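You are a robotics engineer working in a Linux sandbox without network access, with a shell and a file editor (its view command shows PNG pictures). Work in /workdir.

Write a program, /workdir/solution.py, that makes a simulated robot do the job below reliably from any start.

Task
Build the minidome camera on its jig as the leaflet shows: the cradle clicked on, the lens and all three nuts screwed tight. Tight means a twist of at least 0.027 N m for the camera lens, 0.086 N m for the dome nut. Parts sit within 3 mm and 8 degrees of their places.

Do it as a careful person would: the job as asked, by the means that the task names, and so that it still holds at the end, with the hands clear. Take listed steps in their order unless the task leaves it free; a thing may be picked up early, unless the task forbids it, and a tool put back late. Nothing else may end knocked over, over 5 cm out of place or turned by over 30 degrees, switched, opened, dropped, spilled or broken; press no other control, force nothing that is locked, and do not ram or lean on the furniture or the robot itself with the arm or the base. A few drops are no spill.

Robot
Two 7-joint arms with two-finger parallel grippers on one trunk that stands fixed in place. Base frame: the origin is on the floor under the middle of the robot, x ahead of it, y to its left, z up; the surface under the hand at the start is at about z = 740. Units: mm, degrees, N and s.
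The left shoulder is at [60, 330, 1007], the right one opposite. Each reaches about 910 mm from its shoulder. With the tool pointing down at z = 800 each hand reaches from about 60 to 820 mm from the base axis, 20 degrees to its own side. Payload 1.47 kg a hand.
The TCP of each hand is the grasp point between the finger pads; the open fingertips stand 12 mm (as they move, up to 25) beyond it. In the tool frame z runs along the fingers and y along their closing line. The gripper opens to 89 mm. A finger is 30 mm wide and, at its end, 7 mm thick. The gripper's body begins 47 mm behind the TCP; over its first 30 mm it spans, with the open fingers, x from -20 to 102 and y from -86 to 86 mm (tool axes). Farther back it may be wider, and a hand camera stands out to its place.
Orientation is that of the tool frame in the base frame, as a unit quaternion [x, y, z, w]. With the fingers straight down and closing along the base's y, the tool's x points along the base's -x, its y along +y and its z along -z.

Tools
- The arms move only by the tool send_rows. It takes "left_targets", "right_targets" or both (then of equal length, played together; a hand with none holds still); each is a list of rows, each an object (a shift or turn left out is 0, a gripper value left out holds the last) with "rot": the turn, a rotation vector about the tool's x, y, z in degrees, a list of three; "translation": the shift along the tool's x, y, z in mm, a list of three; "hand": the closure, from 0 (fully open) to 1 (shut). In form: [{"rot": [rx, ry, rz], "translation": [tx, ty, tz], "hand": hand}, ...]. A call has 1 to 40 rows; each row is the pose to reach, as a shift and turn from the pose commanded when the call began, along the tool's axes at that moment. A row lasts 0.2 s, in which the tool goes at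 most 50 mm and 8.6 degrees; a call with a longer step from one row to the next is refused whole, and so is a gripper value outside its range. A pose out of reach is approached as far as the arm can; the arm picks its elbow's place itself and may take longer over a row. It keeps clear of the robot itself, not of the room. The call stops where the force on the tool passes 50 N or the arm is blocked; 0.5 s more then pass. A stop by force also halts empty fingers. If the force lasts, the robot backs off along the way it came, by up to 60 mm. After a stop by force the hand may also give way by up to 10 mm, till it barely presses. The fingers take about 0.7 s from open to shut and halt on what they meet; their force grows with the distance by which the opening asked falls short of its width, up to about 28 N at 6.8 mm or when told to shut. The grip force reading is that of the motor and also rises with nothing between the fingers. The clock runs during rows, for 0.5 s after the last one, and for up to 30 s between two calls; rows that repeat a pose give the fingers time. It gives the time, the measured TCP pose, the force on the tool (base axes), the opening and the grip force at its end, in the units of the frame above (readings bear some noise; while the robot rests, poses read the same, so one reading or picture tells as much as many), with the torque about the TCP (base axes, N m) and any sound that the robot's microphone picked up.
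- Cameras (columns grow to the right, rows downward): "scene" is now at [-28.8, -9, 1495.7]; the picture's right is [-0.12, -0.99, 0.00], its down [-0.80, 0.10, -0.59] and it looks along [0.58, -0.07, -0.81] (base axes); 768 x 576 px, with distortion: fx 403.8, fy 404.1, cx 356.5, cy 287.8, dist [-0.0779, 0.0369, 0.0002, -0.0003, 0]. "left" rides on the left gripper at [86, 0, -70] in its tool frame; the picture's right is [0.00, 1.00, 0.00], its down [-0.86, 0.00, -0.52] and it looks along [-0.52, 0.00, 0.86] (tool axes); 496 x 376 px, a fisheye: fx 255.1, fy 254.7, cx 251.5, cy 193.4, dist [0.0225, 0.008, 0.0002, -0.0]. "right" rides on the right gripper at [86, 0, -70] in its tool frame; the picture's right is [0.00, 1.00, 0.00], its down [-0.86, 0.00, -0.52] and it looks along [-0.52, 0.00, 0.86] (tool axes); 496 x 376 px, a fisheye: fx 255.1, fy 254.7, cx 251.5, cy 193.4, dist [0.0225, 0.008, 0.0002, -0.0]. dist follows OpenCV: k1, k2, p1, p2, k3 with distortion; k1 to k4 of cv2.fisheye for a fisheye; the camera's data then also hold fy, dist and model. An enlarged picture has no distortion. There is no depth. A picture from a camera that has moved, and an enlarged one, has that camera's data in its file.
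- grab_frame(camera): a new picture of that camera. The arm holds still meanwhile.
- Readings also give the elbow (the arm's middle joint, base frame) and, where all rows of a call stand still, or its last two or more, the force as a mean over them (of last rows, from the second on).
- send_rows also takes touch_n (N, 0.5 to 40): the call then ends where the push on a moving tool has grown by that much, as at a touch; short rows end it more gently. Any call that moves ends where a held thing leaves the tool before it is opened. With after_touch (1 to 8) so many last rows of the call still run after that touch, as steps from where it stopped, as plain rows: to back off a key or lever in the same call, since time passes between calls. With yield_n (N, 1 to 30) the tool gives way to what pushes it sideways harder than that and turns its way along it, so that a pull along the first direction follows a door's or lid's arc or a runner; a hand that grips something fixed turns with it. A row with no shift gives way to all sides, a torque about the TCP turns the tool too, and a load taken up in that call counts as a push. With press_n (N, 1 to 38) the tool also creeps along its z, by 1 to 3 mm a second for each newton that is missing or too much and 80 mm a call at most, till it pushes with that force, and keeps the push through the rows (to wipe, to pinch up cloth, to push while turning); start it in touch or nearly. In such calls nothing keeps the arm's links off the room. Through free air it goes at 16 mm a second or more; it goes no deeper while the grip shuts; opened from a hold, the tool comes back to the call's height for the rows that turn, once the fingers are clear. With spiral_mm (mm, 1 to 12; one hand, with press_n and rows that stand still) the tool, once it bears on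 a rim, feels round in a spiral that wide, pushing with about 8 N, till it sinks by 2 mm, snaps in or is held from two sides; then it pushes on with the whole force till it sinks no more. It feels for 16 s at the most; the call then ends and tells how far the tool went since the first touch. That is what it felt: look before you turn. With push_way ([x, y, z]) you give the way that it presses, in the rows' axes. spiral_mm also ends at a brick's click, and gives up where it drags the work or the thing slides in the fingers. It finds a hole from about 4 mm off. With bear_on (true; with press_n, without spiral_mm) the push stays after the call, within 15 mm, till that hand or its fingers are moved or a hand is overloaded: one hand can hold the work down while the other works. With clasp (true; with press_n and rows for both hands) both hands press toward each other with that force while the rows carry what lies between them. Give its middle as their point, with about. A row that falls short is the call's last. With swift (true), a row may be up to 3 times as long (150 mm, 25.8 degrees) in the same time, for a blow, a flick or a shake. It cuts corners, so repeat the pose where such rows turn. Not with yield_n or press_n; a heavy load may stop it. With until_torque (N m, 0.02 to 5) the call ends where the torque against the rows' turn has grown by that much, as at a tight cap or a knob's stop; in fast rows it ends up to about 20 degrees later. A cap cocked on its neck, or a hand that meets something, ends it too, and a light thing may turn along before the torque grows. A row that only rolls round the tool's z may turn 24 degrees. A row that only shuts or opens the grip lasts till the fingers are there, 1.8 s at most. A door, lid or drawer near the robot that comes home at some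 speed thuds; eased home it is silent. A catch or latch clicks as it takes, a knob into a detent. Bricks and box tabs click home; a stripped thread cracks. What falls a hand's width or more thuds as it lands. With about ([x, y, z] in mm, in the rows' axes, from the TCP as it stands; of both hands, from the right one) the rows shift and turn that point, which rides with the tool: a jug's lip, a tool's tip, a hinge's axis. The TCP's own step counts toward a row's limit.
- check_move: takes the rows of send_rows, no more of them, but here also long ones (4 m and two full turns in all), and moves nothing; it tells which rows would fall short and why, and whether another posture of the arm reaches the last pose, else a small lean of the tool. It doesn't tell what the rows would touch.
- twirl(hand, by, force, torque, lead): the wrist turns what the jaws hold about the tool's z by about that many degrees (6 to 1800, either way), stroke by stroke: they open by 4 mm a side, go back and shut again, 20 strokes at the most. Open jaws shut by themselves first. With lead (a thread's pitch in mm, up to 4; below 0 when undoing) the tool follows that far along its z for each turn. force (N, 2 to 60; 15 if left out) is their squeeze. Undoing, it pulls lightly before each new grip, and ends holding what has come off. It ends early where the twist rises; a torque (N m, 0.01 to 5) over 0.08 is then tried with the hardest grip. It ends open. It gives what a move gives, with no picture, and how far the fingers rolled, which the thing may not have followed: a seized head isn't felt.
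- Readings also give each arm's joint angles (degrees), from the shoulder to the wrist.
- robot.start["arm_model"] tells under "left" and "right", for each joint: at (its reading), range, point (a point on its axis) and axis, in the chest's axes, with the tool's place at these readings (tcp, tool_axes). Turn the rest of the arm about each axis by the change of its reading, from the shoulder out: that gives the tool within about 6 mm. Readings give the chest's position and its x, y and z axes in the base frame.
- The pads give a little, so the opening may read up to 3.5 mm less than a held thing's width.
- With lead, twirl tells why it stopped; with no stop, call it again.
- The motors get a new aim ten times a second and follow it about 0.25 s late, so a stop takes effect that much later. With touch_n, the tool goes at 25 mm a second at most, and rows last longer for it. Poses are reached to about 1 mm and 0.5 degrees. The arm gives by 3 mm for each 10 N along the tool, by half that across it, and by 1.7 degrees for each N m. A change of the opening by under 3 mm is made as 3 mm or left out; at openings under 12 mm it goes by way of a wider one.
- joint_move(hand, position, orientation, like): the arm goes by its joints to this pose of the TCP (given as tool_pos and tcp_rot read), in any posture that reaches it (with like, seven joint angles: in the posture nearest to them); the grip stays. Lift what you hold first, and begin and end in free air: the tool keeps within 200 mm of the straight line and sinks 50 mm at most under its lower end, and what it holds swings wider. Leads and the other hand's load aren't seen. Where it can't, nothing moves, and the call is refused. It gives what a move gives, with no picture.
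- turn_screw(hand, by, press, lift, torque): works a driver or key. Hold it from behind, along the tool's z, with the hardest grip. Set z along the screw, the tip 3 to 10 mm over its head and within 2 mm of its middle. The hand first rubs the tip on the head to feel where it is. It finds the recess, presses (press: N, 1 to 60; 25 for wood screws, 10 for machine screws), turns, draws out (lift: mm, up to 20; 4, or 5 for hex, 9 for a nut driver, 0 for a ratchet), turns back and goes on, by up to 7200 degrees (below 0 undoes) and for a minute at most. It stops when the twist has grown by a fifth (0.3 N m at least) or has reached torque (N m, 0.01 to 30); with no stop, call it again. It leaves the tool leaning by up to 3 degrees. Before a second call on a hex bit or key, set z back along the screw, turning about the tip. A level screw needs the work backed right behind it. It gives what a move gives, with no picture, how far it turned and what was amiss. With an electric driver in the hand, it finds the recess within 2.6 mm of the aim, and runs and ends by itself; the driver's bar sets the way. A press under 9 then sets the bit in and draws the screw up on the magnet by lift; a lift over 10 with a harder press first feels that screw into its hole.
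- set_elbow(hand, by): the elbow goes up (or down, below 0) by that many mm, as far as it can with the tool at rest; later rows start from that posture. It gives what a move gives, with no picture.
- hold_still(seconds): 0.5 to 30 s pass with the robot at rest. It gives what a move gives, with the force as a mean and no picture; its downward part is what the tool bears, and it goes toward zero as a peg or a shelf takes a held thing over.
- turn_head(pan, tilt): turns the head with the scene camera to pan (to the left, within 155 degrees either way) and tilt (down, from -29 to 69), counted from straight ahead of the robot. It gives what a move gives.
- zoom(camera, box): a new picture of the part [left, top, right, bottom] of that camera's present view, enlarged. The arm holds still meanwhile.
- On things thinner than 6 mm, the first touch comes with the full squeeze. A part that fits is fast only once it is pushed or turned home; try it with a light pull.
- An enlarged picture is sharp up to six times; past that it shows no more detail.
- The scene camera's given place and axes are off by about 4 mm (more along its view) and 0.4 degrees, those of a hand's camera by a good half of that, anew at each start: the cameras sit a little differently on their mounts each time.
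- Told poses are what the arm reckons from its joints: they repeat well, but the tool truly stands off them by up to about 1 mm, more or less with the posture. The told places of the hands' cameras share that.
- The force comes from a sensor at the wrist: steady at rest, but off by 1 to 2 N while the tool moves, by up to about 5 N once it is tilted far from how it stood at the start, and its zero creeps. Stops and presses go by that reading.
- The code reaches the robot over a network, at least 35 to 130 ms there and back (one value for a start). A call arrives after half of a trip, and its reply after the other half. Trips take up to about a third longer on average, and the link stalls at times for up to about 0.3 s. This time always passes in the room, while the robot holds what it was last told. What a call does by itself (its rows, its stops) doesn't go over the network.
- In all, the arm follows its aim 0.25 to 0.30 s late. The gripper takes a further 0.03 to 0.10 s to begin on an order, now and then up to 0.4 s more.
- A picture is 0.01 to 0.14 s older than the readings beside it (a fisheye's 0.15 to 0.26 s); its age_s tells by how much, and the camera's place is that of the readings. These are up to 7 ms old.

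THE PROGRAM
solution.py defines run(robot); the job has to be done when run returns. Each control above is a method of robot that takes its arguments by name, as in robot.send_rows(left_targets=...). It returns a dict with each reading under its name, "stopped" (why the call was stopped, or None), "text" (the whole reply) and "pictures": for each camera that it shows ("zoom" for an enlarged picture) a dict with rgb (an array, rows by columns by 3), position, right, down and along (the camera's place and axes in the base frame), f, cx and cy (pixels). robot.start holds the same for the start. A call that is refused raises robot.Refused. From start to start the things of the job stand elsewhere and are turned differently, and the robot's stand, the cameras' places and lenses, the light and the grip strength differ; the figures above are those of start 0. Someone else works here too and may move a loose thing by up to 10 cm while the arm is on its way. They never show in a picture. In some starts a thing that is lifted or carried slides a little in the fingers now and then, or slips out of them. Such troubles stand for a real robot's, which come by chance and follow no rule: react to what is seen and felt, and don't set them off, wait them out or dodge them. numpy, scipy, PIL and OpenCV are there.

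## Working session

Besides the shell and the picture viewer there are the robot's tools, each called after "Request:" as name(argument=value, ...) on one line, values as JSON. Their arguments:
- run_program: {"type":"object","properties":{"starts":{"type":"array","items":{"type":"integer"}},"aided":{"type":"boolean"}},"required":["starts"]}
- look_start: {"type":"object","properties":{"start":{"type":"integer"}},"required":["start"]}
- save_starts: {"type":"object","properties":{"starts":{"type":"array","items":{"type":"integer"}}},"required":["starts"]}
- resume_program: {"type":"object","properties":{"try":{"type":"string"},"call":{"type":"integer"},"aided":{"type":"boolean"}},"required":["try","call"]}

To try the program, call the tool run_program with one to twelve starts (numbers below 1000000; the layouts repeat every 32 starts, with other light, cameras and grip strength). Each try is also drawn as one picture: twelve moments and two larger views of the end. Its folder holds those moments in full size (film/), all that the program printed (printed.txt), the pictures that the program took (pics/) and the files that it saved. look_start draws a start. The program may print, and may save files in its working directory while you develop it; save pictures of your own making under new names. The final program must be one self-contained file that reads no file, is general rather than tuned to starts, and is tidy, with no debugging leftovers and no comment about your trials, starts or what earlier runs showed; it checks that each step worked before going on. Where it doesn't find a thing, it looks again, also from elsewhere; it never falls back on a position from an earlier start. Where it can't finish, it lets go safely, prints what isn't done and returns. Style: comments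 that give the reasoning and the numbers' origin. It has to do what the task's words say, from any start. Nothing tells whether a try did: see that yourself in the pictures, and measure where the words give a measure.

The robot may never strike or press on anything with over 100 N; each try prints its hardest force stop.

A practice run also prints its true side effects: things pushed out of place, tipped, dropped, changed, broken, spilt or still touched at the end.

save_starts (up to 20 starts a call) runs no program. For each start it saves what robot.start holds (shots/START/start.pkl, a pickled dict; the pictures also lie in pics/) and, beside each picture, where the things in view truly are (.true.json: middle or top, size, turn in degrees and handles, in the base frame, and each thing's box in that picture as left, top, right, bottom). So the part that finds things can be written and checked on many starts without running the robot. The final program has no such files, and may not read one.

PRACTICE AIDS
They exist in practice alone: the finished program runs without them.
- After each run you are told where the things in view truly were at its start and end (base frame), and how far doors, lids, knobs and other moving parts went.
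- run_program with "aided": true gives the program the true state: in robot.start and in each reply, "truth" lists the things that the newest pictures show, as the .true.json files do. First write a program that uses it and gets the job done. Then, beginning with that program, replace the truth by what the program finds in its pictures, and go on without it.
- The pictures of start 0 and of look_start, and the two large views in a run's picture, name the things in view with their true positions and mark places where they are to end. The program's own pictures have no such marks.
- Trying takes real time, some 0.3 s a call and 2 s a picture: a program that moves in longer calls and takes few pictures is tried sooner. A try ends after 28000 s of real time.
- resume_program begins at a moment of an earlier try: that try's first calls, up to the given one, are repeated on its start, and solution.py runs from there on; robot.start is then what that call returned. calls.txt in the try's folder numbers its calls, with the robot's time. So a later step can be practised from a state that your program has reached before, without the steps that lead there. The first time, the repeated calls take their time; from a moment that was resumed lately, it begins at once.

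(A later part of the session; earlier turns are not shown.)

```bash
cd /workdir && cat src/40_view.py src/45_survey.py src/50_arm.py
```

```text
# ---------------------------------------------------------------- pictures and model fitting

def camera_pose(picture):
    pose = np.eye(4)
    pose[:3] = np.column_stack([picture[key] for key in ('right', 'down', 'along', 'position')])
    pose[:3, :3] = Rotation.from_matrix(pose[:3, :3]).as_matrix()
    return pose


class View:
    """One picture with the camera that took it."""

    def __init__(self, picture):
        self.rgb = picture['rgb']
        self.pose = camera_pose(picture)
        self.focus = np.array([picture['f'], picture.get('fy', picture['f'])])
        self.centre = np.array([picture['cx'], picture['cy']])
        self.model, self.dist = picture.get('model'), picture.get('dist')
        self.size = np.array(self.rgb.shape[1::-1])
        self.smooth = cv2.GaussianBlur(self.rgb.astype(np.float32), (0, 0), 0.9)
        # Most of any picture is plain surface, so its median slope is the slope that grain alone gives.
        self.grain = float(np.median(np.linalg.norm(self.smooth[2:] - self.smooth[:-2], axis=2))) / 2
        self.silhouettes = False       # set where only the outline of black, convex shapes is to be used

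    @property
    def eye(self):
        return self.pose[:3, 3]

    def project(self, points, pose=None):
        local = carry(inverse(self.pose if pose is None else pose), np.atleast_2d(points))
        flat = local[:, :2] / np.maximum(local[:, 2:], 1e-3)
        if self.model == 'fisheye':
            off = np.hypot(*local[:, :2].T)[:, None] + 1e-9
            angle = np.arctan2(off, local[:, 2:])
            flat = local[:, :2] / off * angle * np.polyval([*self.dist[::-1], 1], angle ** 2)
        elif self.model:
            flat *= np.polyval([self.dist[4], self.dist[1], self.dist[0], 1], (flat ** 2).sum(axis=1))[:, None]
        return flat * self.focus + self.centre

    def shows(self, pixels, margin=0):
        return np.all((pixels >= margin) & (pixels <= self.size - 1 - margin), axis=1)

    def window(self, point, radius, pose=None):
        """The box of pixels round a ball, moved to lie within the picture."""
        pose = self.pose if pose is None else pose
        half = np.clip(radius / norm(point - pose[:3, 3]) * self.focus[0], self.size[1] / 12, self.size[1] / 2 - 1)
        middle = np.clip(self.project(point, pose)[0], half, self.size - 1 - half)
        return [int(round(edge)) for edge in (*middle - half, *middle + half)]

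    def scale(self, point):
        """Pixels per mm at a point."""
        return self.focus[0] / carry(inverse(self.pose), point)[2]

    def sample(self, pixels):
        """Colours at a rows x columns x 2 array of pixel positions."""
        pixels = pixels.astype(np.float32)
        return cv2.remap(self.smooth, pixels[..., 0], pixels[..., 1], cv2.INTER_LINEAR,
                         borderMode=cv2.BORDER_REPLICATE)


class Trace:
    """The visible edges of a shape in one view, each with the image edge that lies next to it."""

    def __init__(self, view, solids, pose, blockers=(), pixels_apart=5.0):
        self.view = view
        back = inverse(pose)
        spacing = pixels_apart / view.scale(pose[:3, 3])
        self.points, self.directions = visible_edges(solids, carry(back, view.eye), spacing, moved(blockers, back))
        shown = view.shows(view.project(carry(pose, self.points)), 4)
        self.points, self.directions = self.points[shown], self.directions[shown]
        self.lay(pose)
        if view.silhouettes:
            mask = np.zeros(view.size[::-1], np.uint8)
            for solid in moved(solids, pose) + list(blockers):
                cv2.fillConvexPoly(mask, cv2.convexHull(np.round(view.project(outline([solid]))).astype(np.int32)), 1)
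            sides = [np.round(self.pixels + side * self.across).astype(int) for side in (-2, 2)]
            outer = ~np.all([mask[side[:, 1], side[:, 0]] for side in sides], axis=0)
            self.points, self.directions = self.points[outer], self.directions[outer]
            self.lay(pose)

    def lay(self, pose):
        self.pixels = self.view.project(carry(pose, self.points))
        along = self.view.project(carry(pose, self.points + 0.1 * self.directions)) - self.pixels
        self.along = along / (np.linalg.norm(along, axis=1, keepdims=True) + 1e-9)
        self.across = self.along[:, ::-1] * [1, -1]

    def match(self, pose, reach):
        """Looks across each edge for a step in colour, preferring clear steps that lie near."""
        self.lay(pose)
        if not len(self.points):
            self.offset, self.weight, self.found = np.zeros(0), np.zeros(0), self.pixels
            return
        half = int(np.ceil(reach)) + 2
        offsets = np.arange(-half, half + 1)
        grid = self.pixels[:, None] + offsets[:, None] * self.across[:, None]
        strip = sum(self.view.sample(grid + side * self.along[:, None]) for side in (-1.5, 0.0, 1.5)) / 3
        slope = np.linalg.norm(strip[:, 2:] - strip[:, :-2], axis=2) / 2
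        left, middle, right = slope[:, :-2], slope[:, 1:-1], slope[:, 2:]
        peak = (middle > left) & (middle >= right) & (middle > 2.5 * self.view.grain)
        where = offsets[2:-2] + 0.5 * (right - left) / np.maximum(2 * middle - left - right, 1e-6) * peak
        clear = middle / (middle + 6 * self.view.grain) * peak
        best = np.arange(len(where)), np.argmax(clear * np.exp(-(where / reach) ** 2), axis=1)
        self.offset, self.weight = where[best], clear[best]
        self.found = self.pixels + self.offset[:, None] * self.across

    def misses(self, pose, camera=None):
        """Distances in pixels from the matched image edges to the shape's edges at another pose."""
        return ((self.view.project(carry(pose, self.points), camera) - self.found) * self.across).sum(axis=1)

    def support(self):
        """The share of the edges that lie on an image edge."""
        return float(np.mean((self.weight > 0) & (np.abs(self.offset) < 1.2))) if len(self.points) else 0.0


def adjust(traces, misses, spread, reach):
    """One robust Gauss-Newton step for misses(step), held to zero by the prior spread of each unknown."""
    spread = np.array(spread, float)
    free = np.nonzero(spread)[0]
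    miss = misses(np.zeros(len(spread)))
    slopes = np.column_stack([(misses(0.01 * np.eye(len(spread))[k]) - miss) / 0.01 for k in free])
    clear = np.concatenate([trace.weight for trace in traces])
    step = np.zeros(len(free))
    for _ in range(4):
        weight = clear / (1 + ((miss + slopes @ step) / (0.35 * reach)) ** 2) ** 2
        information = slopes.T @ (slopes * weight[:, None]) + np.diag(spread[free] ** -2.0)
        step = -np.linalg.solve(information, slopes.T @ (weight * miss))
    whole = np.zeros(len(spread))
    whole[free] = step
    return whole


def fit(view, solids, pose, spread, blockers=(), reaches=(5, 3, 2, 1.5)):
    """Draws a shape onto the image's edges. Returns its pose and the share of edges that agree."""
    for reach in reaches:
        trace = Trace(view, solids, pose, blockers)
        if len(trace.points) < 12:
            return pose, 0.0
        for _ in range(3):
            trace.match(pose, reach)
            pose = nudged(pose, adjust([trace], lambda step: trace.misses(nudged(pose, step)), spread, reach))
    trace.match(pose, reaches[-1])
    return pose, trace.support()


def search(view, solids, poses, distance, blockers=(), keep=1):
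    """Slides each pose level by up to distance, scoring the slopes across its edges. Returns the best few."""
    place = poses[0][:3, 3]
    shrink = min(1.0, 2.5 / view.scale(place))      # 2.5 px a mm is fine enough to start a fit from
    per_mm = (view.project(place + np.eye(3)[:2]) - view.project(place)).T * shrink
    half = int(distance * np.linalg.norm(per_mm, 2)) + 1
    traces = [Trace(view, solids, pose, blockers, pixels_apart=4 / shrink) for pose in poses]
    spots = [np.round((trace.pixels + 0.5) * shrink - 0.5).astype(int) for trace in traces]
    if not len(np.vstack(spots)):
        return []
    small = cv2.resize(view.smooth, None, fx=shrink, fy=shrink, interpolation=cv2.INTER_AREA)
    low, high = np.vstack(spots).min(axis=0), np.vstack(spots).max(axis=0) + 2 * half + 1
    small = cv2.copyMakeBorder(small, *[half] * 4, cv2.BORDER_REPLICATE)[low[1]:high[1], low[0]:high[0]]
    slope_x, slope_y = cv2.Sobel(small, -1, 1, 0) / 8, cv2.Sobel(small, -1, 0, 1) / 8
    layers = []
    for cosine, sine in polar(1, np.arange(12) * 15.0).T.astype(np.float32):
        across = np.linalg.norm(cosine * slope_x + sine * slope_y, axis=2)
        along = np.linalg.norm(cosine * slope_y - sine * slope_x, axis=2)
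        lined_up = np.maximum(across - 1.5 * along, 0)
        layers.append(cv2.GaussianBlur(lined_up / (lined_up + 10 * view.grain), (0, 0), 1.0))
    moves = np.stack(np.meshgrid(*[np.arange(-half, half + 1)] * 2), axis=-1) @ np.linalg.inv(per_mm).T
    allowed = np.linalg.norm(moves, axis=2) <= distance
    found = []
    for pose, trace, pixels in zip(poses, traces, spots):
        bins = np.round(np.degrees(np.arctan2(trace.across[:, 1], trace.across[:, 0])) / 15).astype(int) % 12
        score = np.zeros(allowed.shape, np.float32)
        for (column, row), k in zip(pixels - low, bins):
            score += layers[k][row:row + 2 * half + 1, column:column + 2 * half + 1]
        peaks = (score == cv2.dilate(score, np.ones((5, 5)))) & allowed
        for k in np.argsort(-score[peaks])[:keep]:
            found.append((-score[peaks][k] / max(len(bins), 12), len(found), shift(*moves[peaks][k]) @ pose))
    return [pose for _, _, pose in sorted(found)[:keep]]


def locate(view, solids, poses, distance, spread, blockers=(), keep=3):
    """Search, then fit. Returns the best pose and the share of its edges that agree with the picture."""
    fits = [fit(view, solids, pose, spread, blockers) for pose in search(view, solids, poses, distance, blockers, keep)]
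    return max(fits, key=lambda found: found[1], default=(poses[0], 0.0))


def slid(view, pose, point, rise):
    """The pose slid along the line of sight to a point, until it is higher by rise."""
    along = point - view.eye
    return shift(*(along * rise / along[2])) @ pose


def sight(view, solids, pose, distance, blockers, turns=None):
    """Locates a shape that should stand level at the height of pose; turns are the yaws to try, unless it's round.

    A camera is surest of direction and least sure of distance. So the distance is left free in the fit, and the
    shape is then slid along the line of sight back to its known height. Returns that pose, the pose as it was
    fitted, and the share of its edges that agree.
    """
    found, support = locate(view, solids, [pose @ turn(z=yaw) for yaw in turns or (0,)], distance,
                            [3, 3, 2, 0, 0, 3 if turns else 0], blockers)
    if not support:
        return pose, pose, 0.0
    seen = carry(found, Trace(view, solids, found, blockers).points).mean(axis=0)
    return slid(view, found, seen, pose[2, 3] - found[2, 3]), found, support


# ---------------------------------------------------------------- the bench from above

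TABLE = 740.0
MAP_CORNER, MAP_SIZE = np.array([270.0, -660.0]), (740, 1200)      # all that the arms can reach, 1 mm a cell
# Colours as logarithms of (brightness, red over green, blue over green), each relative to the wood around,
# which takes out the light and the camera's cast.
COLOURS = {'wood': [(0.1, 0, 0), (-0.3, 0, 0), (-0.6, 0, 0), (0.25, -0.1, 0.02)],
           'pale': [(0.2, -0.15, 0.2), (-0.2, -0.14, 0.22)], 'slate': [(-0.7, -0.19, 0.35)],
           'black': [(-1.5, -0.1, 0.2), (-1.1, -0.08, 0.17)], 'blue': [(-0.7, -0.7, 0.95)],
           'green': [(-0.5, -0.9, -0.2)], 'red': [(-1.2, 0.65, 0.25), (-0.6, 0.5, 0.2)],
           'brass': [(-0.7, 0.2, -1.0)], 'brown': [(-0.5, 0.19, -0.06), (-1.1, 0.22, -0.05)]}
# What each part shows from above: the colours that join into its patch, and that patch's usual area in mm2.
PATCHES = {BASE: (('pale',), 6500), COVER: (('pale',), 4600), SEAL: (('blue',), 1400), BOARD: (('green',), 1100),
           INFRARED: (('red',), 1100), NUT: (('brass',), 340), CRADLE: (('slate', 'black'), 1200),
           BLOCK: (('pale', 'slate', 'black', 'blue'), 600), HOOD: (('slate', 'black'), 580),
           LENS: (('slate', 'black', 'blue'), 330)}
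LEVEL = [3, 3, 0, 0, 0, 3]       # spread for fitting a thing that stands level at a known height


def disc(radius):
    return cv2.getStructuringElement(cv2.MORPH_ELLIPSE, (2 * radius + 1,) * 2)


class Survey:
    """Pictures laid side by side on the bench top (rows along x, columns along y) and sorted by colour."""

    def __init__(self, views):
        self.views = views
        cells = np.indices(MAP_SIZE).reshape(2, -1).T + MAP_CORNER
        points = np.c_[cells, np.full(len(cells), TABLE + 6)]
        self.rgb, inset = np.zeros((*MAP_SIZE, 3), np.float32), np.zeros(MAP_SIZE)
        for view in views:
            pixels = view.project(points).reshape(*MAP_SIZE, 2)
            within = np.minimum(pixels, view.size - 1 - pixels).min(axis=2)
            self.rgb[within > inset] = view.sample(pixels)[within > inset]
            inset = np.maximum(inset, within)
        self.rgb[inset == 0] = np.median(self.rgb[inset > 0], axis=0)
        logs = np.log(self.rgb + 4)
        colour = np.dstack([logs[..., 1], logs[..., 0] - logs[..., 1], logs[..., 2] - logs[..., 1]])
        # Wood is what most of the bench shows: first take it from the whole, then from 6 cm around each cell.
        self.classes = self._sorted(colour - np.median(colour[inset > 0], axis=0))
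        wood = self.mask('wood').astype(np.float32)[..., None] + 1e-3
        near = ndimage.gaussian_filter(np.dstack([colour * wood, wood])[::10, ::10], (6, 6, 0))
        self.classes = self._sorted(colour - cv2.resize(near[..., :3] / near[..., 3:], MAP_SIZE[::-1]))

    @staticmethod
    def _sorted(colour):
        weight = np.float32([0.3, 1, 0.8])       # brightness varies most, with the slope of a face and with shade
        return np.argmin([np.min([(((colour - np.float32(one)) * weight) ** 2).sum(axis=2) for one in some], axis=0)
                          for some in COLOURS.values()], axis=0)

    def mask(self, *names):
        return np.isin(self.classes, [list(COLOURS).index(name) for name in names]).astype(np.uint8)

    def patches(self, names, area):
        """Middles of the patches of these colours with about that area; fringes under 3 mm wide are dropped."""
        mask = cv2.morphologyEx(self.mask(*names), cv2.MORPH_OPEN, disc(1))
        _, _, stats, middles = cv2.connectedComponentsWithStats(cv2.morphologyEx(mask, cv2.MORPH_CLOSE, disc(2)))
        return [middle[::-1] + MAP_CORNER for middle, size in zip(middles[1:], stats[1:, cv2.CC_STAT_AREA])
                if 0.45 < size / area < 1.9]

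    def view_of(self, point):
        return max(self.views, key=lambda view: np.minimum(view.project(point), view.size - view.project(point)).min())

    def jig(self):
        """The jig's pose and how well it fits; its pegs tell which way it faces."""
        found = [(None, 0.0)]
        for middle in self.patches(('brown',), 24000):
            place = np.r_[middle, TABLE + JIG_HEIGHT]
            poses = [upright(place, yaw) for yaw in range(0, 360, 5)]
            found.append(locate(self.view_of(place), JIG, poses, 30, LEVEL, keep=4))
        return max(found, key=lambda one: one[1])

    def wall(self, jig):
        """The y at which the bench meets the side wall: the sharpest step from dark to light right of the jig."""
        profile = np.log(np.median(self.rgb[:500, :int(jig[1, 3] - MAP_CORNER[1]) - 150, 1], axis=0) + 4)
        step = profile[6:] - profile[:-6]
        return MAP_CORNER[1] + (np.argmax(step) + 3 if step.max() > 0.1 else 0)

    def cover(self, solids, pose):
        """The cells that a shape hides, with 6 mm to spare."""
        eye, points = self.view_of(pose[:3, 3]).eye, carry(pose, outline(solids))
        cells = (eye + (points - eye) * (TABLE + 6 - eye[2]) / (points[:, 2:] - eye[2]))[:, :2] - MAP_CORNER
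        mask = np.zeros(MAP_SIZE, np.uint8)
        cv2.fillConvexPoly(mask, cv2.convexHull(cells[:, ::-1].astype(np.int32)), 1)
        return cv2.dilate(mask, disc(6)) > 0

    def clutter(self, known):
        """Cells with something on them that is not wood and not known; lone specks are dropped."""
        return cv2.morphologyEx((1 - self.mask('wood')) * ~known, cv2.MORPH_OPEN, disc(1)) > 0

    def sightings(self, kind, taken, jig):
        """Poses that a kind of part could have outside the taken cells, each with how well it fits, the best first."""
        found = []
        for middle in self.patches(*PATCHES[kind]):
            if taken[cell(middle)]:
                continue
            view = self.view_of(np.r_[middle, TABLE])
            on_jig = inside_any(JIG[:1], carry(inverse(jig), [[*middle, TABLE + 6]]))[0]
            foot = TABLE + (JIG_HEIGHT if on_jig else RACK_HEIGHT if kind is SEAL else 0)
            # A patch's middle is the middle of the part's body, seen at a slant.
            place = slid(view, shift(*middle), [*middle, TABLE + 6], foot + min(kind.height / 2, 10) - TABLE - 6)
            poses = [upright([*place[:2, 3], foot], yaw) for yaw in np.arange(0, kind.period or 1, 7.5)]
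            found.append(locate(view, kind.solids, poses, 4 + kind.radius / 3, LEVEL))
        return sorted(found, key=lambda one: -one[1])


def cell(place):
    """The map's row and column under a place."""
    return tuple(np.clip(place[:2] - MAP_CORNER, 0, np.array(MAP_SIZE) - 1).astype(int))


def wider_than(mask, width, gaps):
    """The parts of a mask that are at least this wide, once its gaps of up to twice that size are closed."""
    closed = ndimage.distance_transform_edt(ndimage.distance_transform_edt(~mask) <= gaps) > gaps
    core = ndimage.distance_transform_edt(ndimage.binary_fill_holes(closed)) > width / 2
    return ndimage.distance_transform_edt(~core) <= width / 2 + 2 if core.any() else core


# ---------------------------------------------------------------- the arm as a model

# Balls that cover the links: (joint that carries it, x, y, z, radius), from the shoulder with all joints at zero.
# The forearm's housing stands out 120 mm to the right of the elbow; that is what would meet the side wall.
LINK_BALLS = np.array([(3, 20, 0, 250, 58), (3, 52, 5, 293, 58), (4, 52, -65, 293, 58), (4, 20, -72, 345, 52),
                       (4, -15, -68, 390, 50), (4, -25, -20, 420, 50), (5, -25, 0, 480, 48), (5, -25, -25, 540, 44),
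                       (5, -25, -45, 590, 42), (5, -25, -40, 635, 44), (6, -25, 10, 635, 50), (6, -95, 0, 630, 50),
                       (6, -101, 0, 680, 48)], float)
# The same for the gripper, in the tool frame: body, hand camera and its stalk, and the box on the far side.
HAND_BALLS = np.array([(0, 0, -150, 48), (0, 15, -110, 38), (0, -15, -110, 38), (0, 26, -72, 28), (0, 0, -72, 28),
                       (0, -26, -72, 28), (88, 0, -76, 22), (58, 0, -98, 14), (-40, 0, -84, 22), (-40, 0, -104, 22)])
JOINT_MARGIN = 6.0      # degrees kept from a joint's end; beyond it the robot would swing the elbow on its own
TURN_WEIGHT = 200.0     # mm that one radian of the tool counts for when a pose is solved


def tip_depth(opening):
    """How far the fingertips stand beyond the TCP: they ride on 52 mm links, farthest out at 20 mm opening."""
    return 25.3 - 52.0 + np.sqrt(52.0 ** 2 - (opening / 2 - 10.0) ** 2)


def finger_balls(opening):
    """Balls over the pads, their carriers and the knuckles, in the tool frame."""
    half, tip = opening / 2, tip_depth(opening)
    one = [(x, half + 3.5, tip - 4.5, 4.5) for x in (-11, -4, 4, 11)]
    one += [(x, half + 4.5, tip - back, 7.5) for x in (-8, 8) for back in (15, 29)]
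    one += [(0, half + 14, tip - 46, 15), (0, half + 28, tip - 68, 15)]
    return np.vstack([one, np.array(one) * [1, -1, 1, 1]])


class Chain:
    """Forward and inverse kinematics from the robot's own arm model."""

    def __init__(self, model, chest):
        self.at = np.array(model['at'], float)
        self.low, self.high = np.array(model['range'], float).T
        self.points = carry(chest, model['point'])
        axes = np.array(model['axis']) @ chest[:3, :3].T
        self.axes = axes / np.linalg.norm(axes, axis=1, keepdims=True)
        self.cross = np.cross(np.eye(3)[None], self.axes[:, None])
        self.cross_twice = self.cross @ self.cross
        self.tool = np.eye(4)
        self.tool[:3, :3] = Rotation.from_matrix(np.array(model['tool_axes']).T).as_matrix()
        self.tool[:3, 3] = model['tcp']
        self.tool = chest @ self.tool
        self.shoulder = self.points[0]
        self.carrier = LINK_BALLS[:, 0].astype(int) - 1
        stretched = self.frames(np.zeros(7))
        self.balls = np.array([np.r_[carry(inverse(stretched[k]), self.shoulder + ball[1:4]), 1]
                               for k, ball in zip(self.carrier, LINK_BALLS)])
        # The two arms count their rolls in opposite senses.
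        self.senses = np.sign(np.einsum('kij,kj->ki', stretched[:, :3, :3], self.axes).sum(axis=1))

    def frames(self, joints):
        angle = np.radians(joints - self.at)[:, None, None]
        frames = np.tile(np.eye(4), (7, 1, 1))
        frames[:, :3, :3] += np.sin(angle) * self.cross + (1 - np.cos(angle)) * self.cross_twice
        frames[:, :3, 3] = self.points - np.einsum('kij,kj->ki', frames[:, :3, :3], self.points)
        for k in range(1, 7):
            frames[k] = frames[k - 1] @ frames[k]
        return frames

    def pose(self, joints):
        return self.frames(joints)[-1] @ self.tool

    def _linearise(self, joints, target):
        frames = self.frames(joints)
        tool = frames[-1] @ self.tool
        axes = np.einsum('kij,kj->ki', frames[:, :3, :3], self.axes)
        arms = tool[:3, 3] - np.einsum('kij,kj->ki', frames[:, :3, :3], self.points) - frames[:, :3, 3]
        swept = axes[:, [1, 2, 0]] * arms[:, [2, 0, 1]] - axes[:, [2, 0, 1]] * arms[:, [1, 2, 0]]
        twist = cv2.Rodrigues(target[:3, :3] @ tool[:3, :3].T)[0][:, 0]
        return np.vstack([swept.T, TURN_WEIGHT * axes.T]), np.r_[target[:3, 3] - tool[:3, 3], TURN_WEIGHT * twist]

    def solve(self, joints, target, rounds=12):
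        """The nearest posture at the target, by the least joint motion as the robot does it; None if out of reach."""
        joints = np.array(joints, float)
        for _ in range(rounds):
            slopes, miss = self._linearise(joints, target)
            if norm(miss) < 0.5:
                return joints
            step = np.degrees(slopes.T @ np.linalg.solve(slopes @ slopes.T + 25 * np.eye(6), miss))
            joints += step * min(1.0, 25 / np.abs(step).max())
        return None

    def sound(self, joints):
        """Off the joints' ends, and with the elbow bent enough to move every way (it is straight at 24 degrees)."""
        return (joints is not None and joints[3] > 38
                and np.all((joints > self.low + JOINT_MARGIN) & (joints < self.high - JOINT_MARGIN)))

    def may_reach(self, target):
        """A quick test: the wrist lies 247 mm behind the TCP and 76 mm aside, 644 mm from the shoulder at most."""
        out = carry(target, [0, 0, -247]) - self.shoulder
        along = out @ target[:3, 2]
        return np.hypot(np.sqrt(max(out @ out - along ** 2, 0)) - 76, along) < 644

    def roll(self, target):
        """About where the last joint stands at the target, with the elbow up."""
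        return wrapped(bearing(self.shoulder, target[:2, 3]) - yaw_of(target @ turn(y=180)) - 180)

    def postures(self, target):
        """Elbow-up postures at the target, with the elbow swung in steps to both sides."""
        seed = self.senses * [bearing(self.shoulder, target[:2, 3]), 15, 0, 110, 0, 55, 0]
        plain = self.pose(seed)
        seed[6] = self.senses[6] * rotvec(inverse(plain) @ target)[2]
        middle = self.solve(seed, target, 40)
        if middle is None:
            return []
        found = [middle]
        for side in (1, -1):
            joints, way = middle, side * self.senses * [1, 0, -1, 0, 0, 0, 0]
            for _ in range(8):
                free = np.linalg.svd(self._linearise(joints, target)[0])[2][-1]
                way = free * np.sign(free @ way)
                joints = self.solve(joints + 20 * way, target)
                if joints is None:
                    break
                found.append(joints)
        found = [np.r_[joints[:6], wrapped(joints[6])] for joints in found]
        return [joints for joints in found if self.sound(joints) and abs(joints[2]) < 100]

    def link_balls(self, joints):
        return np.c_[np.einsum('kij,kj->ki', self.frames(joints)[self.carrier], self.balls)[:, :3], LINK_BALLS[:, 4]]
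```

```bash
cd /workdir && cat src/60_drive.py src/70_plan.py
```

```text
# ---------------------------------------------------------------- driving an arm

FULLY_OPEN = 88.8
# The hand camera as it is meant to sit: at (86, 0, -70), pitched by 31.2 degrees toward the fingers.
CAMERA_MOUNT = shift(86, 0, -70) @ turn(y=-31.17) @ turn(z=90)
DOWN = turn(y=180)
TOUCHED = 'as was asked'       # words of the stop that tells of a touch; any other stop is trouble


class Trouble(Exception):
    """Something went wrong that a new look and a new try may mend."""


def closure(opening):
    return {'hand': float(np.clip(1 - opening / FULLY_OPEN, 0, 1))}


def between(start, end, mm=45.0, degrees=8.0):
    """Poses along the straight way; by default a little under the 50 mm and 8.6 degrees that a row may take."""
    step = gap(start, end)
    count = int(max(norm(step[:3]) / mm, norm(step[3:]) / degrees)) + 1
    return [nudged(start, step * k / count) for k in range(1, count + 1)]


class Arm:
    """One arm with its gripper and camera, and its latest readings."""

    def __init__(self, robot, side):
        self.robot, self.side = robot, side
        chest = shift(*robot.start['chest position'])
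        chest[:3, :3] = np.array(robot.start['chest axes']).T
        self.chain = Chain(robot.start['arm_model'][side], chest)
        self.lens = View(robot.start['pictures'][side])
        self.mount = CAMERA_MOUNT
        self.level = 0.0       # how much higher the tool truly is than the arm reckons
        self.parked = False
        self.load = None       # the thing in its fingers
        self.note(robot.start)
        self.aim = self.tool.copy()

    def note(self, reply):
        self.tool = raised(shift(*reply[self.side + '_tool_pos']), self.level)
        self.tool[:3, :3] = Rotation.from_quat(reply[self.side + '_tcp_rot']).as_matrix()
        self.joints = np.array(reply[self.side + '_joint angles'])
        self.force = np.array(reply[self.side + '_force'])
        self.torque = np.array(reply[self.side + '_ft_torque'])
        self.opening = reply[self.side + '_width']
        self.heard = reply.get('heard') or ''
        return reply['stopped']

    def follow(self, poses, opening=None, rest=0, **options):
        """Plays poses as rows, then rests for some rows more. Returns whether it ended at a touch."""
        return self.play([(pose, opening) for pose in [*poses, *[poses[-1]] * rest]], **options)

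    def play(self, steps, **options):
        """Plays pairs of pose and opening (None: as it is) as rows.

        Rows count from the pose last commanded, which is kept as aim. The arm lands within some tenths of a
        millimetre of it, differently each time, so correcting by the readings would only add to the scatter.
        The robot takes rows to a tenth of a millimetre and degree; unrounded, aim would drift away from it.
        """
        while steps:
            rows = []
            for pose, opening in steps[:40]:
                step = inverse(self.aim) @ pose
                if norm(rotvec(step)) > 170:      # near a half turn a rotation vector flips over
                    break
                rows.append({'translation': step[:3, 3].round(1).tolist(), 'rot': rotvec(step).round(1).tolist(),
                             **({} if opening is None else closure(opening))})
            stopped = self.note(self.robot.send_rows(**{self.side + '_targets': rows}, **options))
            last, steps = self.aim @ shift(*rows[-1]['translation']) @ turn(*rows[-1]['rot']), steps[len(rows):]
            touched = TOUCHED in (stopped or '')
            if touched:     # then the aim stays on its line, as far along as the tool got
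                last = min(between(self.aim, last, mm=0.2), key=lambda pose: norm(gap(pose, self.tool)[:3]))
            elif stopped or 'press_n' in options:
                last = self.tool
            self.settle(last)
            if touched:
                return True
            if stopped:
                raise Trouble(stopped)
        return False

    def settle(self, aim):
        """Takes note of the new aim, unless the arm has plainly stayed short of it."""
        self.aim = aim if norm(gap(aim, self.tool)) < 4 else self.tool.copy()

    def go(self, pose, opening=None, rest=1, mm=45.0, **options):
        return self.follow(between(self.aim, pose, mm), opening, rest, **options)

    def grip(self, *openings):
        self.play([(self.aim, opening) for opening in openings])

    def holds(self):
        """Whether the load is still between the fingers, whose pads give by up to 3.5 mm."""
        return self.load is not None and -3.5 < self.opening - self.load.kind.width < 1.5

    def feel(self, pose, force=4.0, mm=1.5):
        """Goes on slowly to the pose or until the way is barred; a mere graze or a quirk of the sensor isn't that."""
        for _ in range(5):
            before = self.tool
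            if not self.go(pose, mm=mm, touch_n=force) or norm(gap(before, self.tool)[:3]) < 0.7:
                break

    def posture(self, pose):
        """The plainest posture at a pose."""
        for joints in self.chain.postures(pose):
            return joints
        raise Trouble(f'the {self.side} arm does not reach {pose[:3, 3].round()}')

    def jump(self, joints):
        pose = self.chain.pose(joints)
        stopped = self.note(self.robot.joint_move(
            hand=self.side, position=pose[:3, 3].tolist(), like=joints.tolist(),
            orientation=Rotation.from_matrix(pose[:3, :3]).as_quat().tolist()))
        self.settle(raised(pose, self.level))
        if stopped:
            raise Trouble(stopped)

    def look(self, point, radius):
        """An enlarged picture of a ball. The camera's told place is rounded, so it is reckoned from the tool."""
        window = self.lens.window(point, radius, self.tool @ self.mount)
        view = View(self.robot.zoom(camera=self.side, box=window)['pictures']['zoom'])
        self.tool[:3, :3] = view.pose[:3, :3] @ self.mount[:3, :3].T
        view.pose = self.tool @ self.mount
        return view

    def calibrate(self):
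        """Finds where the camera truly sits (some mm off its place) from how it sees the open fingers."""
        self.grip(FULLY_OPEN)
        view = self.look(carry(self.tool, [0, 0, -3]), 62)
        view.pose, view.silhouettes, view.grain = np.eye(4), True, 3 * view.grain
        tool = inverse(CAMERA_MOUNT)
        tool, support = locate(view, fingers(FULLY_OPEN), [shift(z=z) @ tool for z in np.arange(-12, 13, 1.5)], 11,
                               [2, 2, 2, 0, 0, 1], moved(knuckles(FULLY_OPEN), tool), keep=6)
        if support > 0.6:
            self.mount = inverse(tool)
        return support > 0.6

    def hand_solids(self):
        return moved(fingers(self.opening) + knuckles(self.opening), self.tool)


# ---------------------------------------------------------------- keeping clear

LINK_MARGIN, HAND_MARGIN, FINGER_MARGIN = 15.0, 8.0, 2.0       # mm; the link balls are true to about 5 mm
VIA_SCATTER = np.array([1, 1, 1, 0.7, 0.2, 0.5, 0])      # it is the shoulder and the elbow that dodge


def placed(balls, pose):
    return np.c_[carry(pose, balls[:, :3]), balls[:, 3]]


class Space:
    """What a moving arm has to keep clear of: the side wall, the bench top, fixtures and shapes.

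    Fixtures come as (height, map of the distance to their footprint). lenience is taken off all margins.
    """

    def __init__(self, wall, solids, fixtures=(), lenience=0.0):
        self.wall, self.fixtures, self.lenience = wall, fixtures, lenience
        self.back = np.array([solid.back for solid in solids])
        self.rounding = np.array([0.0 if solid.square else solid.profile[:, 0].max() for solid in solids])
        self.low, self.high = np.array([solid.low for solid in solids]), np.array([solid.high for solid in solids])

    def room(self, balls, table=True):
        """The free distance round each ball."""
        local = np.einsum('nij,mj->mni', self.back[:, :3, :3], balls[:, :3]) + self.back[:, :3, 3]
        beside = np.maximum(np.abs(local[..., :2]) - self.high[:, :2] + self.rounding[:, None], 0)
        beside = np.maximum(np.hypot(beside[..., 0], beside[..., 1]) - self.rounding, 0)
        beyond = np.maximum(np.maximum(self.low[:, 2] - local[..., 2], local[..., 2] - self.high[:, 2]), 0)
        free = [np.hypot(beside, beyond).min(axis=1), balls[:, 1] - self.wall]
        if table:
            free.append(balls[:, 2] - TABLE)
        cells = balls[:, :2] - MAP_CORNER
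        mapped = np.clip(cells, 0, np.array(MAP_SIZE) - 1).astype(int)
        for height, distance in self.fixtures:
            beside = distance[mapped[:, 0], mapped[:, 1]] + np.maximum(-cells[:, 0], 0)
            free.append(np.hypot(beside, np.maximum(balls[:, 2] - TABLE - height, 0)))
        return np.min(free, axis=0) - balls[:, 3] + self.lenience

    def body_slack(self, chain, joints):
        """How much nearer the links and the gripper's body could come to anything."""
        links, hand = chain.link_balls(joints), placed(HAND_BALLS, chain.pose(joints))
        room = self.room(np.vstack([links, hand]))
        return min(room[:len(links)].min() - LINK_MARGIN, room[len(links):].min() - HAND_MARGIN)

    def finger_slack(self, tool, opening):
        return self.room(placed(finger_balls(opening), tool), table=False).min() - FINGER_MARGIN

    def slack(self, chain, joints, opening):
        """The same for the whole arm in free travel, where the fingers too keep well away."""
        fingertips = self.room(placed(finger_balls(opening), chain.pose(joints))).min() - LINK_MARGIN
        return min(self.body_slack(chain, joints), fingertips)

    def postures(self, chain, tool, opening):
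        """The best few postures at a pose in free air: roomy ones, with the elbow little swung."""
        free = [joints for joints in chain.postures(tool) if self.slack(chain, joints, opening) >= 0]
        return sorted(free, key=lambda joints: abs(joints[2]) / 3 - min(self.body_slack(chain, joints), 25))[:4]

    def allows(self, chain, joints, poses):
        """Whether rows can lead the arm from this posture through the poses."""
        for pose in [*between(chain.pose(joints), poses[0]), *poses[1:]]:
            joints = chain.solve(joints, pose)
            if not chain.sound(joints) or self.body_slack(chain, joints) < 0:
                return False
        return True

    def route(self, chain, start, end, opening):
        """Postures to pass on a joint move from start to end: none if the straight way is free, else one.

        An arm that is already too near something may stay that near, but not come nearer.
        """
        floor = min(0.0, self.slack(chain, start, opening), self.slack(chain, end, opening)) - 0.3

        def free(first, second):
            count = int(np.abs((second - first) / [3, 3, 3, 3, 6, 6, 10]).max()) + 3
            return all(self.slack(chain, first + (second - first) * share, opening) > floor
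                       for share in np.r_[0.02, np.arange(1, count) / count])

        if free(start, end):
            return [end]
        chance = np.random.default_rng(0)
        for scatter in np.linspace(8, 35, 300):
            via = start + (end - start) * chance.uniform(0.1, 0.9) + scatter * chance.normal(size=7) * VIA_SCATTER
            if chain.sound(via) and self.slack(chain, via, opening) > 8 and free(start, via) and free(via, end):
                return [via, end]
        return None


# ---------------------------------------------------------------- ways to take, carry and turn a part

SPARE = 7.0          # mm that each open finger stands off a part it is to take
AJAR = 6.0           # mm that the fingers open between two strokes at a thread
BACK_OFF = 100.0     # from this far back along the fingers the camera has its first look
HOVER = 14.0         # mm between a held part and what takes it, for the camera to see both
FIRST_TURN = 25.0    # degrees that a threaded part is started by, before the hand lets go of it

Plan = namedtuple('Plan', 'arm joints hold goal hover lenience')
Stance = namedtuple('Stance', 'arm joints hold swing')


def gape(kind):
    return min(kind.width + 2 * SPARE, FULLY_OPEN)


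def pinch(width, tip, way, tilt, across=0.0):
    """The tool's pose with the fingertips at the height tip. A tilt is about the closing line, so the pads stay flat.

    The pad's lower corner has a radius of 4.3 mm and lies 11.7 mm off the middle; the more the hand tilts,
    the more that corner does the holding.
    """
    corner = 11.7 * np.clip(tilt / 25, -1, 1)
    height = tip + 4.3 + (11.7 - abs(corner)) * abs(np.sin(np.radians(tilt)))
    return upright((0, 0, height), way) @ DOWN @ turn(y=tilt) @ shift(corner, across, 4.3 - tip_depth(width))


def grasps(kind, tilt):
    """The tool's poses, in the part's frame, in which the fingers can hold it."""
    return [shift(kind.aside) @ pinch(kind.width, kind.tip, way, tilt, across)
            for way in kind.ways for across in kind.across]


def carrying(space, thing, hold, end):
    """Poses of a held part on its way to end: straight up, across as low as is safe, and straight down.

    Carried low, a part that slips has little way to fall; at 25 mm it still clears any small part on the bench.
    """
    kind = thing.kind
    rim = [(*polar(kind.radius - 6, angle), 6, 6) for angle in range(0, 360, 30)]
    balls = np.vstack([(0, 0, 6, 6), rim, placed(np.vstack([finger_balls(kind.width), HAND_BALLS]), hold)])

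    def at(pose, height):
        return raised(pose, height - pose[2, 3])

    def safe(pose):
        return next((height for height in TABLE + np.arange(25, 125, 8)
                     if space.room(placed(balls, at(pose, height))).min() > 12), TABLE + 125)

    stations = [thing.pose, *between(thing.pose, end, mm=36)]
    legs = [max(safe(pose) for pose in [first, *between(first, second, mm=12)])
            for first, second in zip(stations, stations[1:])]
    heights = np.maximum([thing.pose[2, 3] + 20, *legs], [*legs, end[2, 3]])
    way = between(thing.pose, at(thing.pose, heights[0]), mm=25)
    for station, height in zip(stations[1:], heights[1:]):
        way += between(way[-1], at(station, height), mm=48, degrees=8.3)
    return way + between(way[-1], end, mm=25)


def errand(space, thing, hold, goal, hover):
    """The tool's poses from where it takes a part to where it lets go of it."""
    way = [thing.pose, *carrying(space, thing, hold, raised(goal, hover)), goal]
    if thing.kind.thread:
        way.append(goal @ turn(z=-FIRST_TURN))
    return [pose @ hold for pose in way]


def best_plan(arm, space, thing, holds, goals, hover, whim, suits=lambda tool: True):
    """Tries holds, the roomiest first, with the goals that need the least turning. Returns a Plan or None.

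    Of equally roomy holds, it prefers those that bring the wrist's last joint near the angle whim.
    """
    chain, ranked = arm.chain, []
    for hold in holds:
        tool = thing.pose @ hold
        slack = space.finger_slack(tool, gape(thing.kind))
        if slack >= 0 and chain.may_reach(tool):
            ranked.append((abs(chain.roll(tool) - whim) / 60 - min(slack, 8), len(ranked), hold))
    for _, _, hold in sorted(ranked):
        near = [goal for goal in goals if suits(goal @ hold) and chain.may_reach(goal @ hold)]
        near.sort(key=lambda goal: abs(chain.roll(goal @ hold) - chain.roll(thing.pose @ hold))
                  + abs(chain.roll(goal @ hold) - whim) + norm(goal[:3, 3] - thing.pose[:3, 3]))
        postures = space.postures(chain, thing.pose @ hold @ shift(z=-BACK_OFF), FULLY_OPEN) if near else []
        for goal in near[:3] if postures else []:
            way = errand(space, thing, hold, goal, hover)
            for joints in postures:
                if space.allows(chain, joints, way):
                    return Plan(arm, joints, hold, goal, hover, space.lenience)
    return None


def best_stance(arm, space, pose, holds, opening, swing, whim):
    """A posture above a built-in part, from which the hand can come down on it and turn by swing either way."""
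    chain = arm.chain
    for hold in sorted(holds, key=lambda hold: abs(chain.roll(pose @ hold) - whim)):
        way = [pose @ turn(z=swing * share) @ hold for share in (0, 0.33, 0.67, 1, 0.5, 0, -0.33, -0.67, -1)]
        if chain.may_reach(way[0]) and all(space.finger_slack(tool, opening) >= 0 for tool in way):
            for height in (70, 45):
                for joints in space.postures(chain, raised(way[0], height), opening):
                    if space.allows(chain, joints, way):
                        return Stance(arm, joints, hold, swing)
    return None
```

```bash
cd /workdir && cat src/75_bench.py src/78_strokes.py
```

```text
# ---------------------------------------------------------------- what is known of the bench

FREE = [3, 3, 3, 5, 5, 5]       # spread for fitting a thing that may lie askew
# Shares of a shape's edges that agree with a picture: about 0.8 where the part is, 0.5 for a black part between
# the black fingers, and under 0.3 where there is no such part.
PLAIN, SURE, PRESENT, FAINT = 0.72, 0.52, 0.36, 0.25


def lying(kind, place, yaws, leans, heights):
    """Poses of a part with its middle over a place and its lowest point at each height, leaning every way."""
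    poses = []
    for yaw, lean in itertools.product(yaws, leans):
        for heading in range(0, 360, 15 if lean == 90 else 45 if lean % 180 else 360):
            pose = turn(z=heading) @ turn(y=lean) @ upright((0, 0, -kind.height / 2), yaw - heading * (lean < 90))
            lowest = carry(pose, kind.points)[:, 2].min()
            poses += [shift(*place[:2], height - lowest) @ pose for height in heights]
    return poses


class Thing:
    """One part, and what is believed of it."""

    def __init__(self, kind, pose, sure=True, level=True):
        self.kind, self.pose = kind, pose
        self.sure = sure        # it has been made out clearly
        self.level = level      # its height and lean are known from what bears it, not from a picture
        self.bias = 0.0         # how much too high the hand's camera sees it
        self.held = None        # its pose in the tool frame, while it is in a hand
        self.haven = None       # where it can be put down if it does not go in
        self.free_turn = kind.thread.free if kind.thread else 0

    def solids(self):
        return moved(self.kind.solids, self.pose)

    def middle(self):
        return carry(self.pose, [0, 0, self.kind.height / 2])

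    def tolerance(self):
        """Differences in height and lean that one picture plainly tells; the larger the part, the finer."""
        if self.kind.radius > 35:
            return (0.9, 1.0) if self.held is not None else (2.0, 1.5)
        return 2.5, 4.0

    def observe(self, view, distance, blockers, rests=()):
        """Puts the pose right from a picture, and returns whether the part is there, within distance.

        The believed height and lean are kept unless the picture plainly says otherwise. Where the shape fits poorly,
        a large part is tried leaning; a loose one is tried every way up, at all the heights where it may rest.
        """
        kind, loose = self.kind, len(rests) > 0
        pose, found, support = sight(view, kind.solids, self.pose, distance, blockers,
                                     (-6, -3, 0, 3, 6) if kind.period else None)
        free, share = fit(view, kind.solids, found, FREE, blockers)
        slight = np.degrees(np.arcsin(np.minimum(np.array([3, 7, 14]) / (2 * kind.radius), 0.5)))     # an edge lifted
        any_yaw = np.arange(0, kind.period or 1, 10)
        batches = [(any_yaw, [0]), (None, slight), ([0], [90]), (any_yaw, [180])]
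        for yaws, leans in batches if loose else batches[1:1 + kind.large]:
            if share < PLAIN:
                if yaws is None:
                    yaws = [yaw_of(pose), yaw_of(free)] if kind.period and loose else [yaw_of(pose)]
                poses = lying(kind, self.middle(), yaws, leans, rests if loose else [pose[2, 3]])
                other, agreeing = locate(view, kind.solids, poses, distance + 4, FREE, blockers, keep=6)
                if agreeing > share + 0.08:
                    free, share = other, agreeing
        height, lean = self.tolerance()
        differs = abs(free[2, 3] - self.bias - pose[2, 3]) > height or lean_of(inverse(pose) @ free) > lean
        askew = share > support - 0.03 and (differs or not self.level)
        if (share if askew else support) < (SURE if loose else PRESENT):
            return False
        if askew:
            self.pose, self.level = slid(view, free, carry(free, [0, 0, kind.height / 2]), -self.bias), False
        else:
            self.pose = pose
            self.bias = np.clip(found[2, 3] - pose[2, 3], -2, 2) if loose else self.bias
        return True


class Bench:
    """The jig, the side wall, the fixtures, and the parts: loose ones and those built in."""

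    def __init__(self, wall):
        self.jig, self.wall, self.fixtures = None, wall, []
        self.loose, self.built = [], []
        self.leads = []         # where parts were when something went wrong
        self.survey = self.known = self.tall = None

    def take_stock(self, views):
        """Finds the parts that are still to be built in, in pictures from the head.

        Kinds whose patches look alike are told apart by their edges, the most telling shapes first. What fits
        clearly is dealt out first; a part that lies askew fits poorly and gets what is left.
        """
        self.survey = survey = Survey(views)
        self.wall, self.known = survey.wall(self.jig), survey.cover(JIG, self.jig)
        self.tall = wider_than(survey.clutter(self.known), 120, 8)
        self.loose, wanted = [], list(ORDER[len(self.built):])
        taken = self.taken(survey)
        sightings = {kind: survey.sightings(kind, taken, self.jig) for kind in PATCHES if kind in wanted}
        for needed in (SURE, FAINT):
            for kind, seen in sightings.items():
                for pose, support in seen:
                    if kind in wanted and support > needed and not taken[cell(pose[:2, 3])]:
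                        suspect = any(lead.kind is kind and norm(gap(lead.pose, pose)[:2]) < 15 for lead in self.leads)
                        self.loose.append(Thing(kind, pose, sure=support > SURE and not suspect))
                        wanted.remove(kind)
                        taken |= survey.cover(kind.bulk, pose)
        self.map_fixtures()

    def taken(self, survey):
        """The cells of a survey that are accounted for."""
        covers = [survey.cover(thing.kind.bulk, thing.pose) for thing in self.loose + self.built if thing.sure]
        return np.any([self.tall, *covers], axis=0)

    def map_fixtures(self):
        """All else that is not bare wood is a fixture.

        One picture gives no heights. Cables and stands are low, cartons and devices are a hand high,
        and anything as wide as the leaflet rises to its height a little behind its foot.
        """
        for thing in self.loose + self.built:
            self.known |= self.survey.cover(thing.kind.bulk, thing.pose)
        low = self.survey.clutter(self.known)
        bulky = wider_than(low, 50, 14) & ~self.known
        behind = ndimage.distance_transform_edt(self.tall) > 45
        self.fixtures = [(height, ndimage.distance_transform_edt(~mask))
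                         for height, mask in ((13, low), (90, bulky), (270, behind)) if mask.any()]

    def hints(self, kind, survey):
        """The likeliest places for a missing part."""
        return [Thing(kind, pose, sure=False)
                for pose, support in survey.sightings(kind, self.taken(survey), self.jig)[:3] if support > FAINT]

    def space(self, without=None, lenience=0.0):
        if self.survey is None:
            # Until the bench has been looked over, keep 14 cm above it and short of whatever stands at its back.
            return Space(self.wall, [box(2000, 3000, 0, TABLE + 140), box(400, 3000, 0, 1100, shift(1020))])
        things = [thing for thing in self.loose + self.built if thing is not without]
        solids = [solid for thing in things for solid in moved(thing.kind.bulk, thing.pose)]
        return Space(self.wall, solids + moved(JIG, self.jig), self.fixtures, lenience)

    def free_spots(self, arm, radius, without=None):
        """Places on the bare bench that the arm reaches with ease and that have room all round."""
        spots = np.array([(x, y, TABLE + 6, 0) for x in range(380, 680, 20) for y in range(-300, 320, 20)], float)
        spots = spots[np.linalg.norm(spots[:, :2] - arm.chain.shoulder[:2], axis=1) < 640]
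        spots = spots[spots[:, 1] > self.wall + 200]
        room = self.space(without).room(spots, table=False) - radius
        return spots[room > min(45, room.max() - 5), :2]

    def blockers(self, place, without=None):
        """The shapes near a place that may hide what lies there."""
        return [solid for thing in self.loose + self.built
                if thing is not without and norm(thing.pose[:2, 3] - place[:2]) < 120 for solid in thing.solids()]

    def rests(self, thing):
        """The heights at which a loose part may have come to lie: on the bench, on the jig, or on the work."""
        near = norm(gap(self.jig, thing.pose)[:2]) < 110
        top = max([TABLE + JIG_HEIGHT, *[part.pose[2, 3] + part.kind.height for part in self.built if near]])
        return np.arange(TABLE, top + 10, 7)

    def in_the_way(self):
        """Loose parts within the base's outline (63 mm from its middle), or high enough to meet the hand near it."""
        def crowds(thing):
            points = carry(inverse(self.jig @ NEST) @ thing.pose, thing.kind.points)
            return np.any(np.hypot(*points[:, :2].T) < np.where(points[:, 2] > 33, 90, 66))
        return [thing for thing in self.loose if crowds(thing)]

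    def under(self, kind):
        return next(thing for thing in self.built if thing.kind is SITS_ON[kind])

    def seat_of(self, kind):
        """The pose that a part of this kind has when it is home."""
        if kind is BASE:
            return self.jig @ NEST
        under = self.under(kind)
        yaw = yaw_of((under if under.kind.period else self.built[0]).pose)
        seat = upright([*under.pose[:2, 3], self.jig[2, 3] + kind.seat], yaw)
        if kind is NUT:
            return seat @ radial(STUD_CIRCLE, THIRDS[sum(thing.kind is NUT for thing in self.built)])
        return seat

    def is_home(self, thing):
        """Whether this is the part that is due, and in its place within the 3 mm and 8 degrees that the job allows."""
        kind = thing.kind
        if kind is not ORDER[len(self.built)]:
            return False
        off = inverse(self.seat_of(kind)) @ thing.pose
        height, lean = thing.tolerance()
        return (norm(off[:2, 3]) < 3 and abs(off[2, 3] - kind.proud) < height and lean_of(off) < lean
                and (not kind.period or abs(wrapped(yaw_of(off), kind.period)) < 8))

    def build_in(self, thing):
        kind, seat = thing.kind, self.seat_of(thing.kind)
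        turned = wrapped(yaw_of(thing.pose) - yaw_of(seat), kind.period) if kind.period else 0.0
        thing.pose = upright([*thing.pose[:2, 3], seat[2, 3] + kind.proud], yaw_of(seat) + turned)
        thing.level = True
        self.loose.remove(thing)
        self.built.append(thing)


# ---------------------------------------------------------------- screwing

class Strokes:
    """Screws a part down stroke by stroke. The hand turns about the part's own axis, so it may well be tilted.

    Angles count clockwise from the stance. The fingers stay at the height for the part at home, and sink by half
    a millimetre in each stroke: that follows the pitch and presses lightly enough to start the thread.
    """

    LEAST_STEP = 4.0       # degrees; the pads and the wrist wind up by about that much

    def __init__(self, stance, thing, home):
        self.arm, self.hold, self.swing = stance.arm, stance.hold, stance.swing
        self.kind, self.home = thing.kind, home
        self.ajar = thing.kind.width + AJAR
        self.angle = 0.0

    def tool(self, angle):
        return raised(self.home, -0.25 * (1 + angle / self.swing)) @ turn(z=-angle) @ self.hold

    def arc(self, end, opening, step=8.2):
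        """Steps on to an angle, and one more for the arm to catch up."""
        angles = np.linspace(self.angle, end, int(abs(end - self.angle) / step) + 2)[1:]
        self.angle = end
        return [(self.tool(angle), opening) for angle in [*angles, end]]

    def run_down(self, angle):
        """Turns blindly by up to an angle, in swift rows."""
        steps = []
        for _ in range(int(angle / (2 * self.swing))):
            for end, during, after in ((-self.swing, self.ajar, 0), (self.swing, 0, self.ajar)):
                steps += [*self.arc(end, during, step=25.1), (self.tool(end), after)]
        self.arm.play(steps, swift=True)

    def twist(self):
        """The torque about the part's axis that works against the hand, in N m."""
        arm = self.arm
        return arm.torque[2] + np.cross(arm.tool[:3, 3] - self.home[:3, 3], arm.force)[2] / 1000

    def tighten(self):
        """Turns on until the part is tight, and returns how far that was.

        The twist is read at rest, between steps too short to overshoot. The sensor's zero shifts with the hand's
        pose, so what counts in the end is how much the reading drops when the fingers open.
        """
        arm, thread = self.arm, self.kind.thread
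        turned, firmest = 0.0, 0.0
        while turned < thread.free + 720:
            arm.play(self.arc(-self.swing, self.ajar, step=25.1), swift=True)
            zero, step = self.twist(), self.LEAST_STEP
            arm.grip(0)
            while step > 0 and self.angle < self.swing:
                arm.play(self.arc(min(self.angle + max(step, self.LEAST_STEP), self.swing), 0))
                step = (thread.torque - (self.twist() - zero)) / thread.stiffness
            turned += self.angle + self.swing
            loaded = self.twist()
            arm.grip(self.ajar)
            firmest = max(firmest, loaded - self.twist())
            # A weak grip slips a little short of the aim, which leaves that much to spare.
            if firmest > thread.torque * (0.9 if turned < 720 else 0.75):
                return turned
        raise Trouble(f'the {self.kind.name} does not get tight')
```

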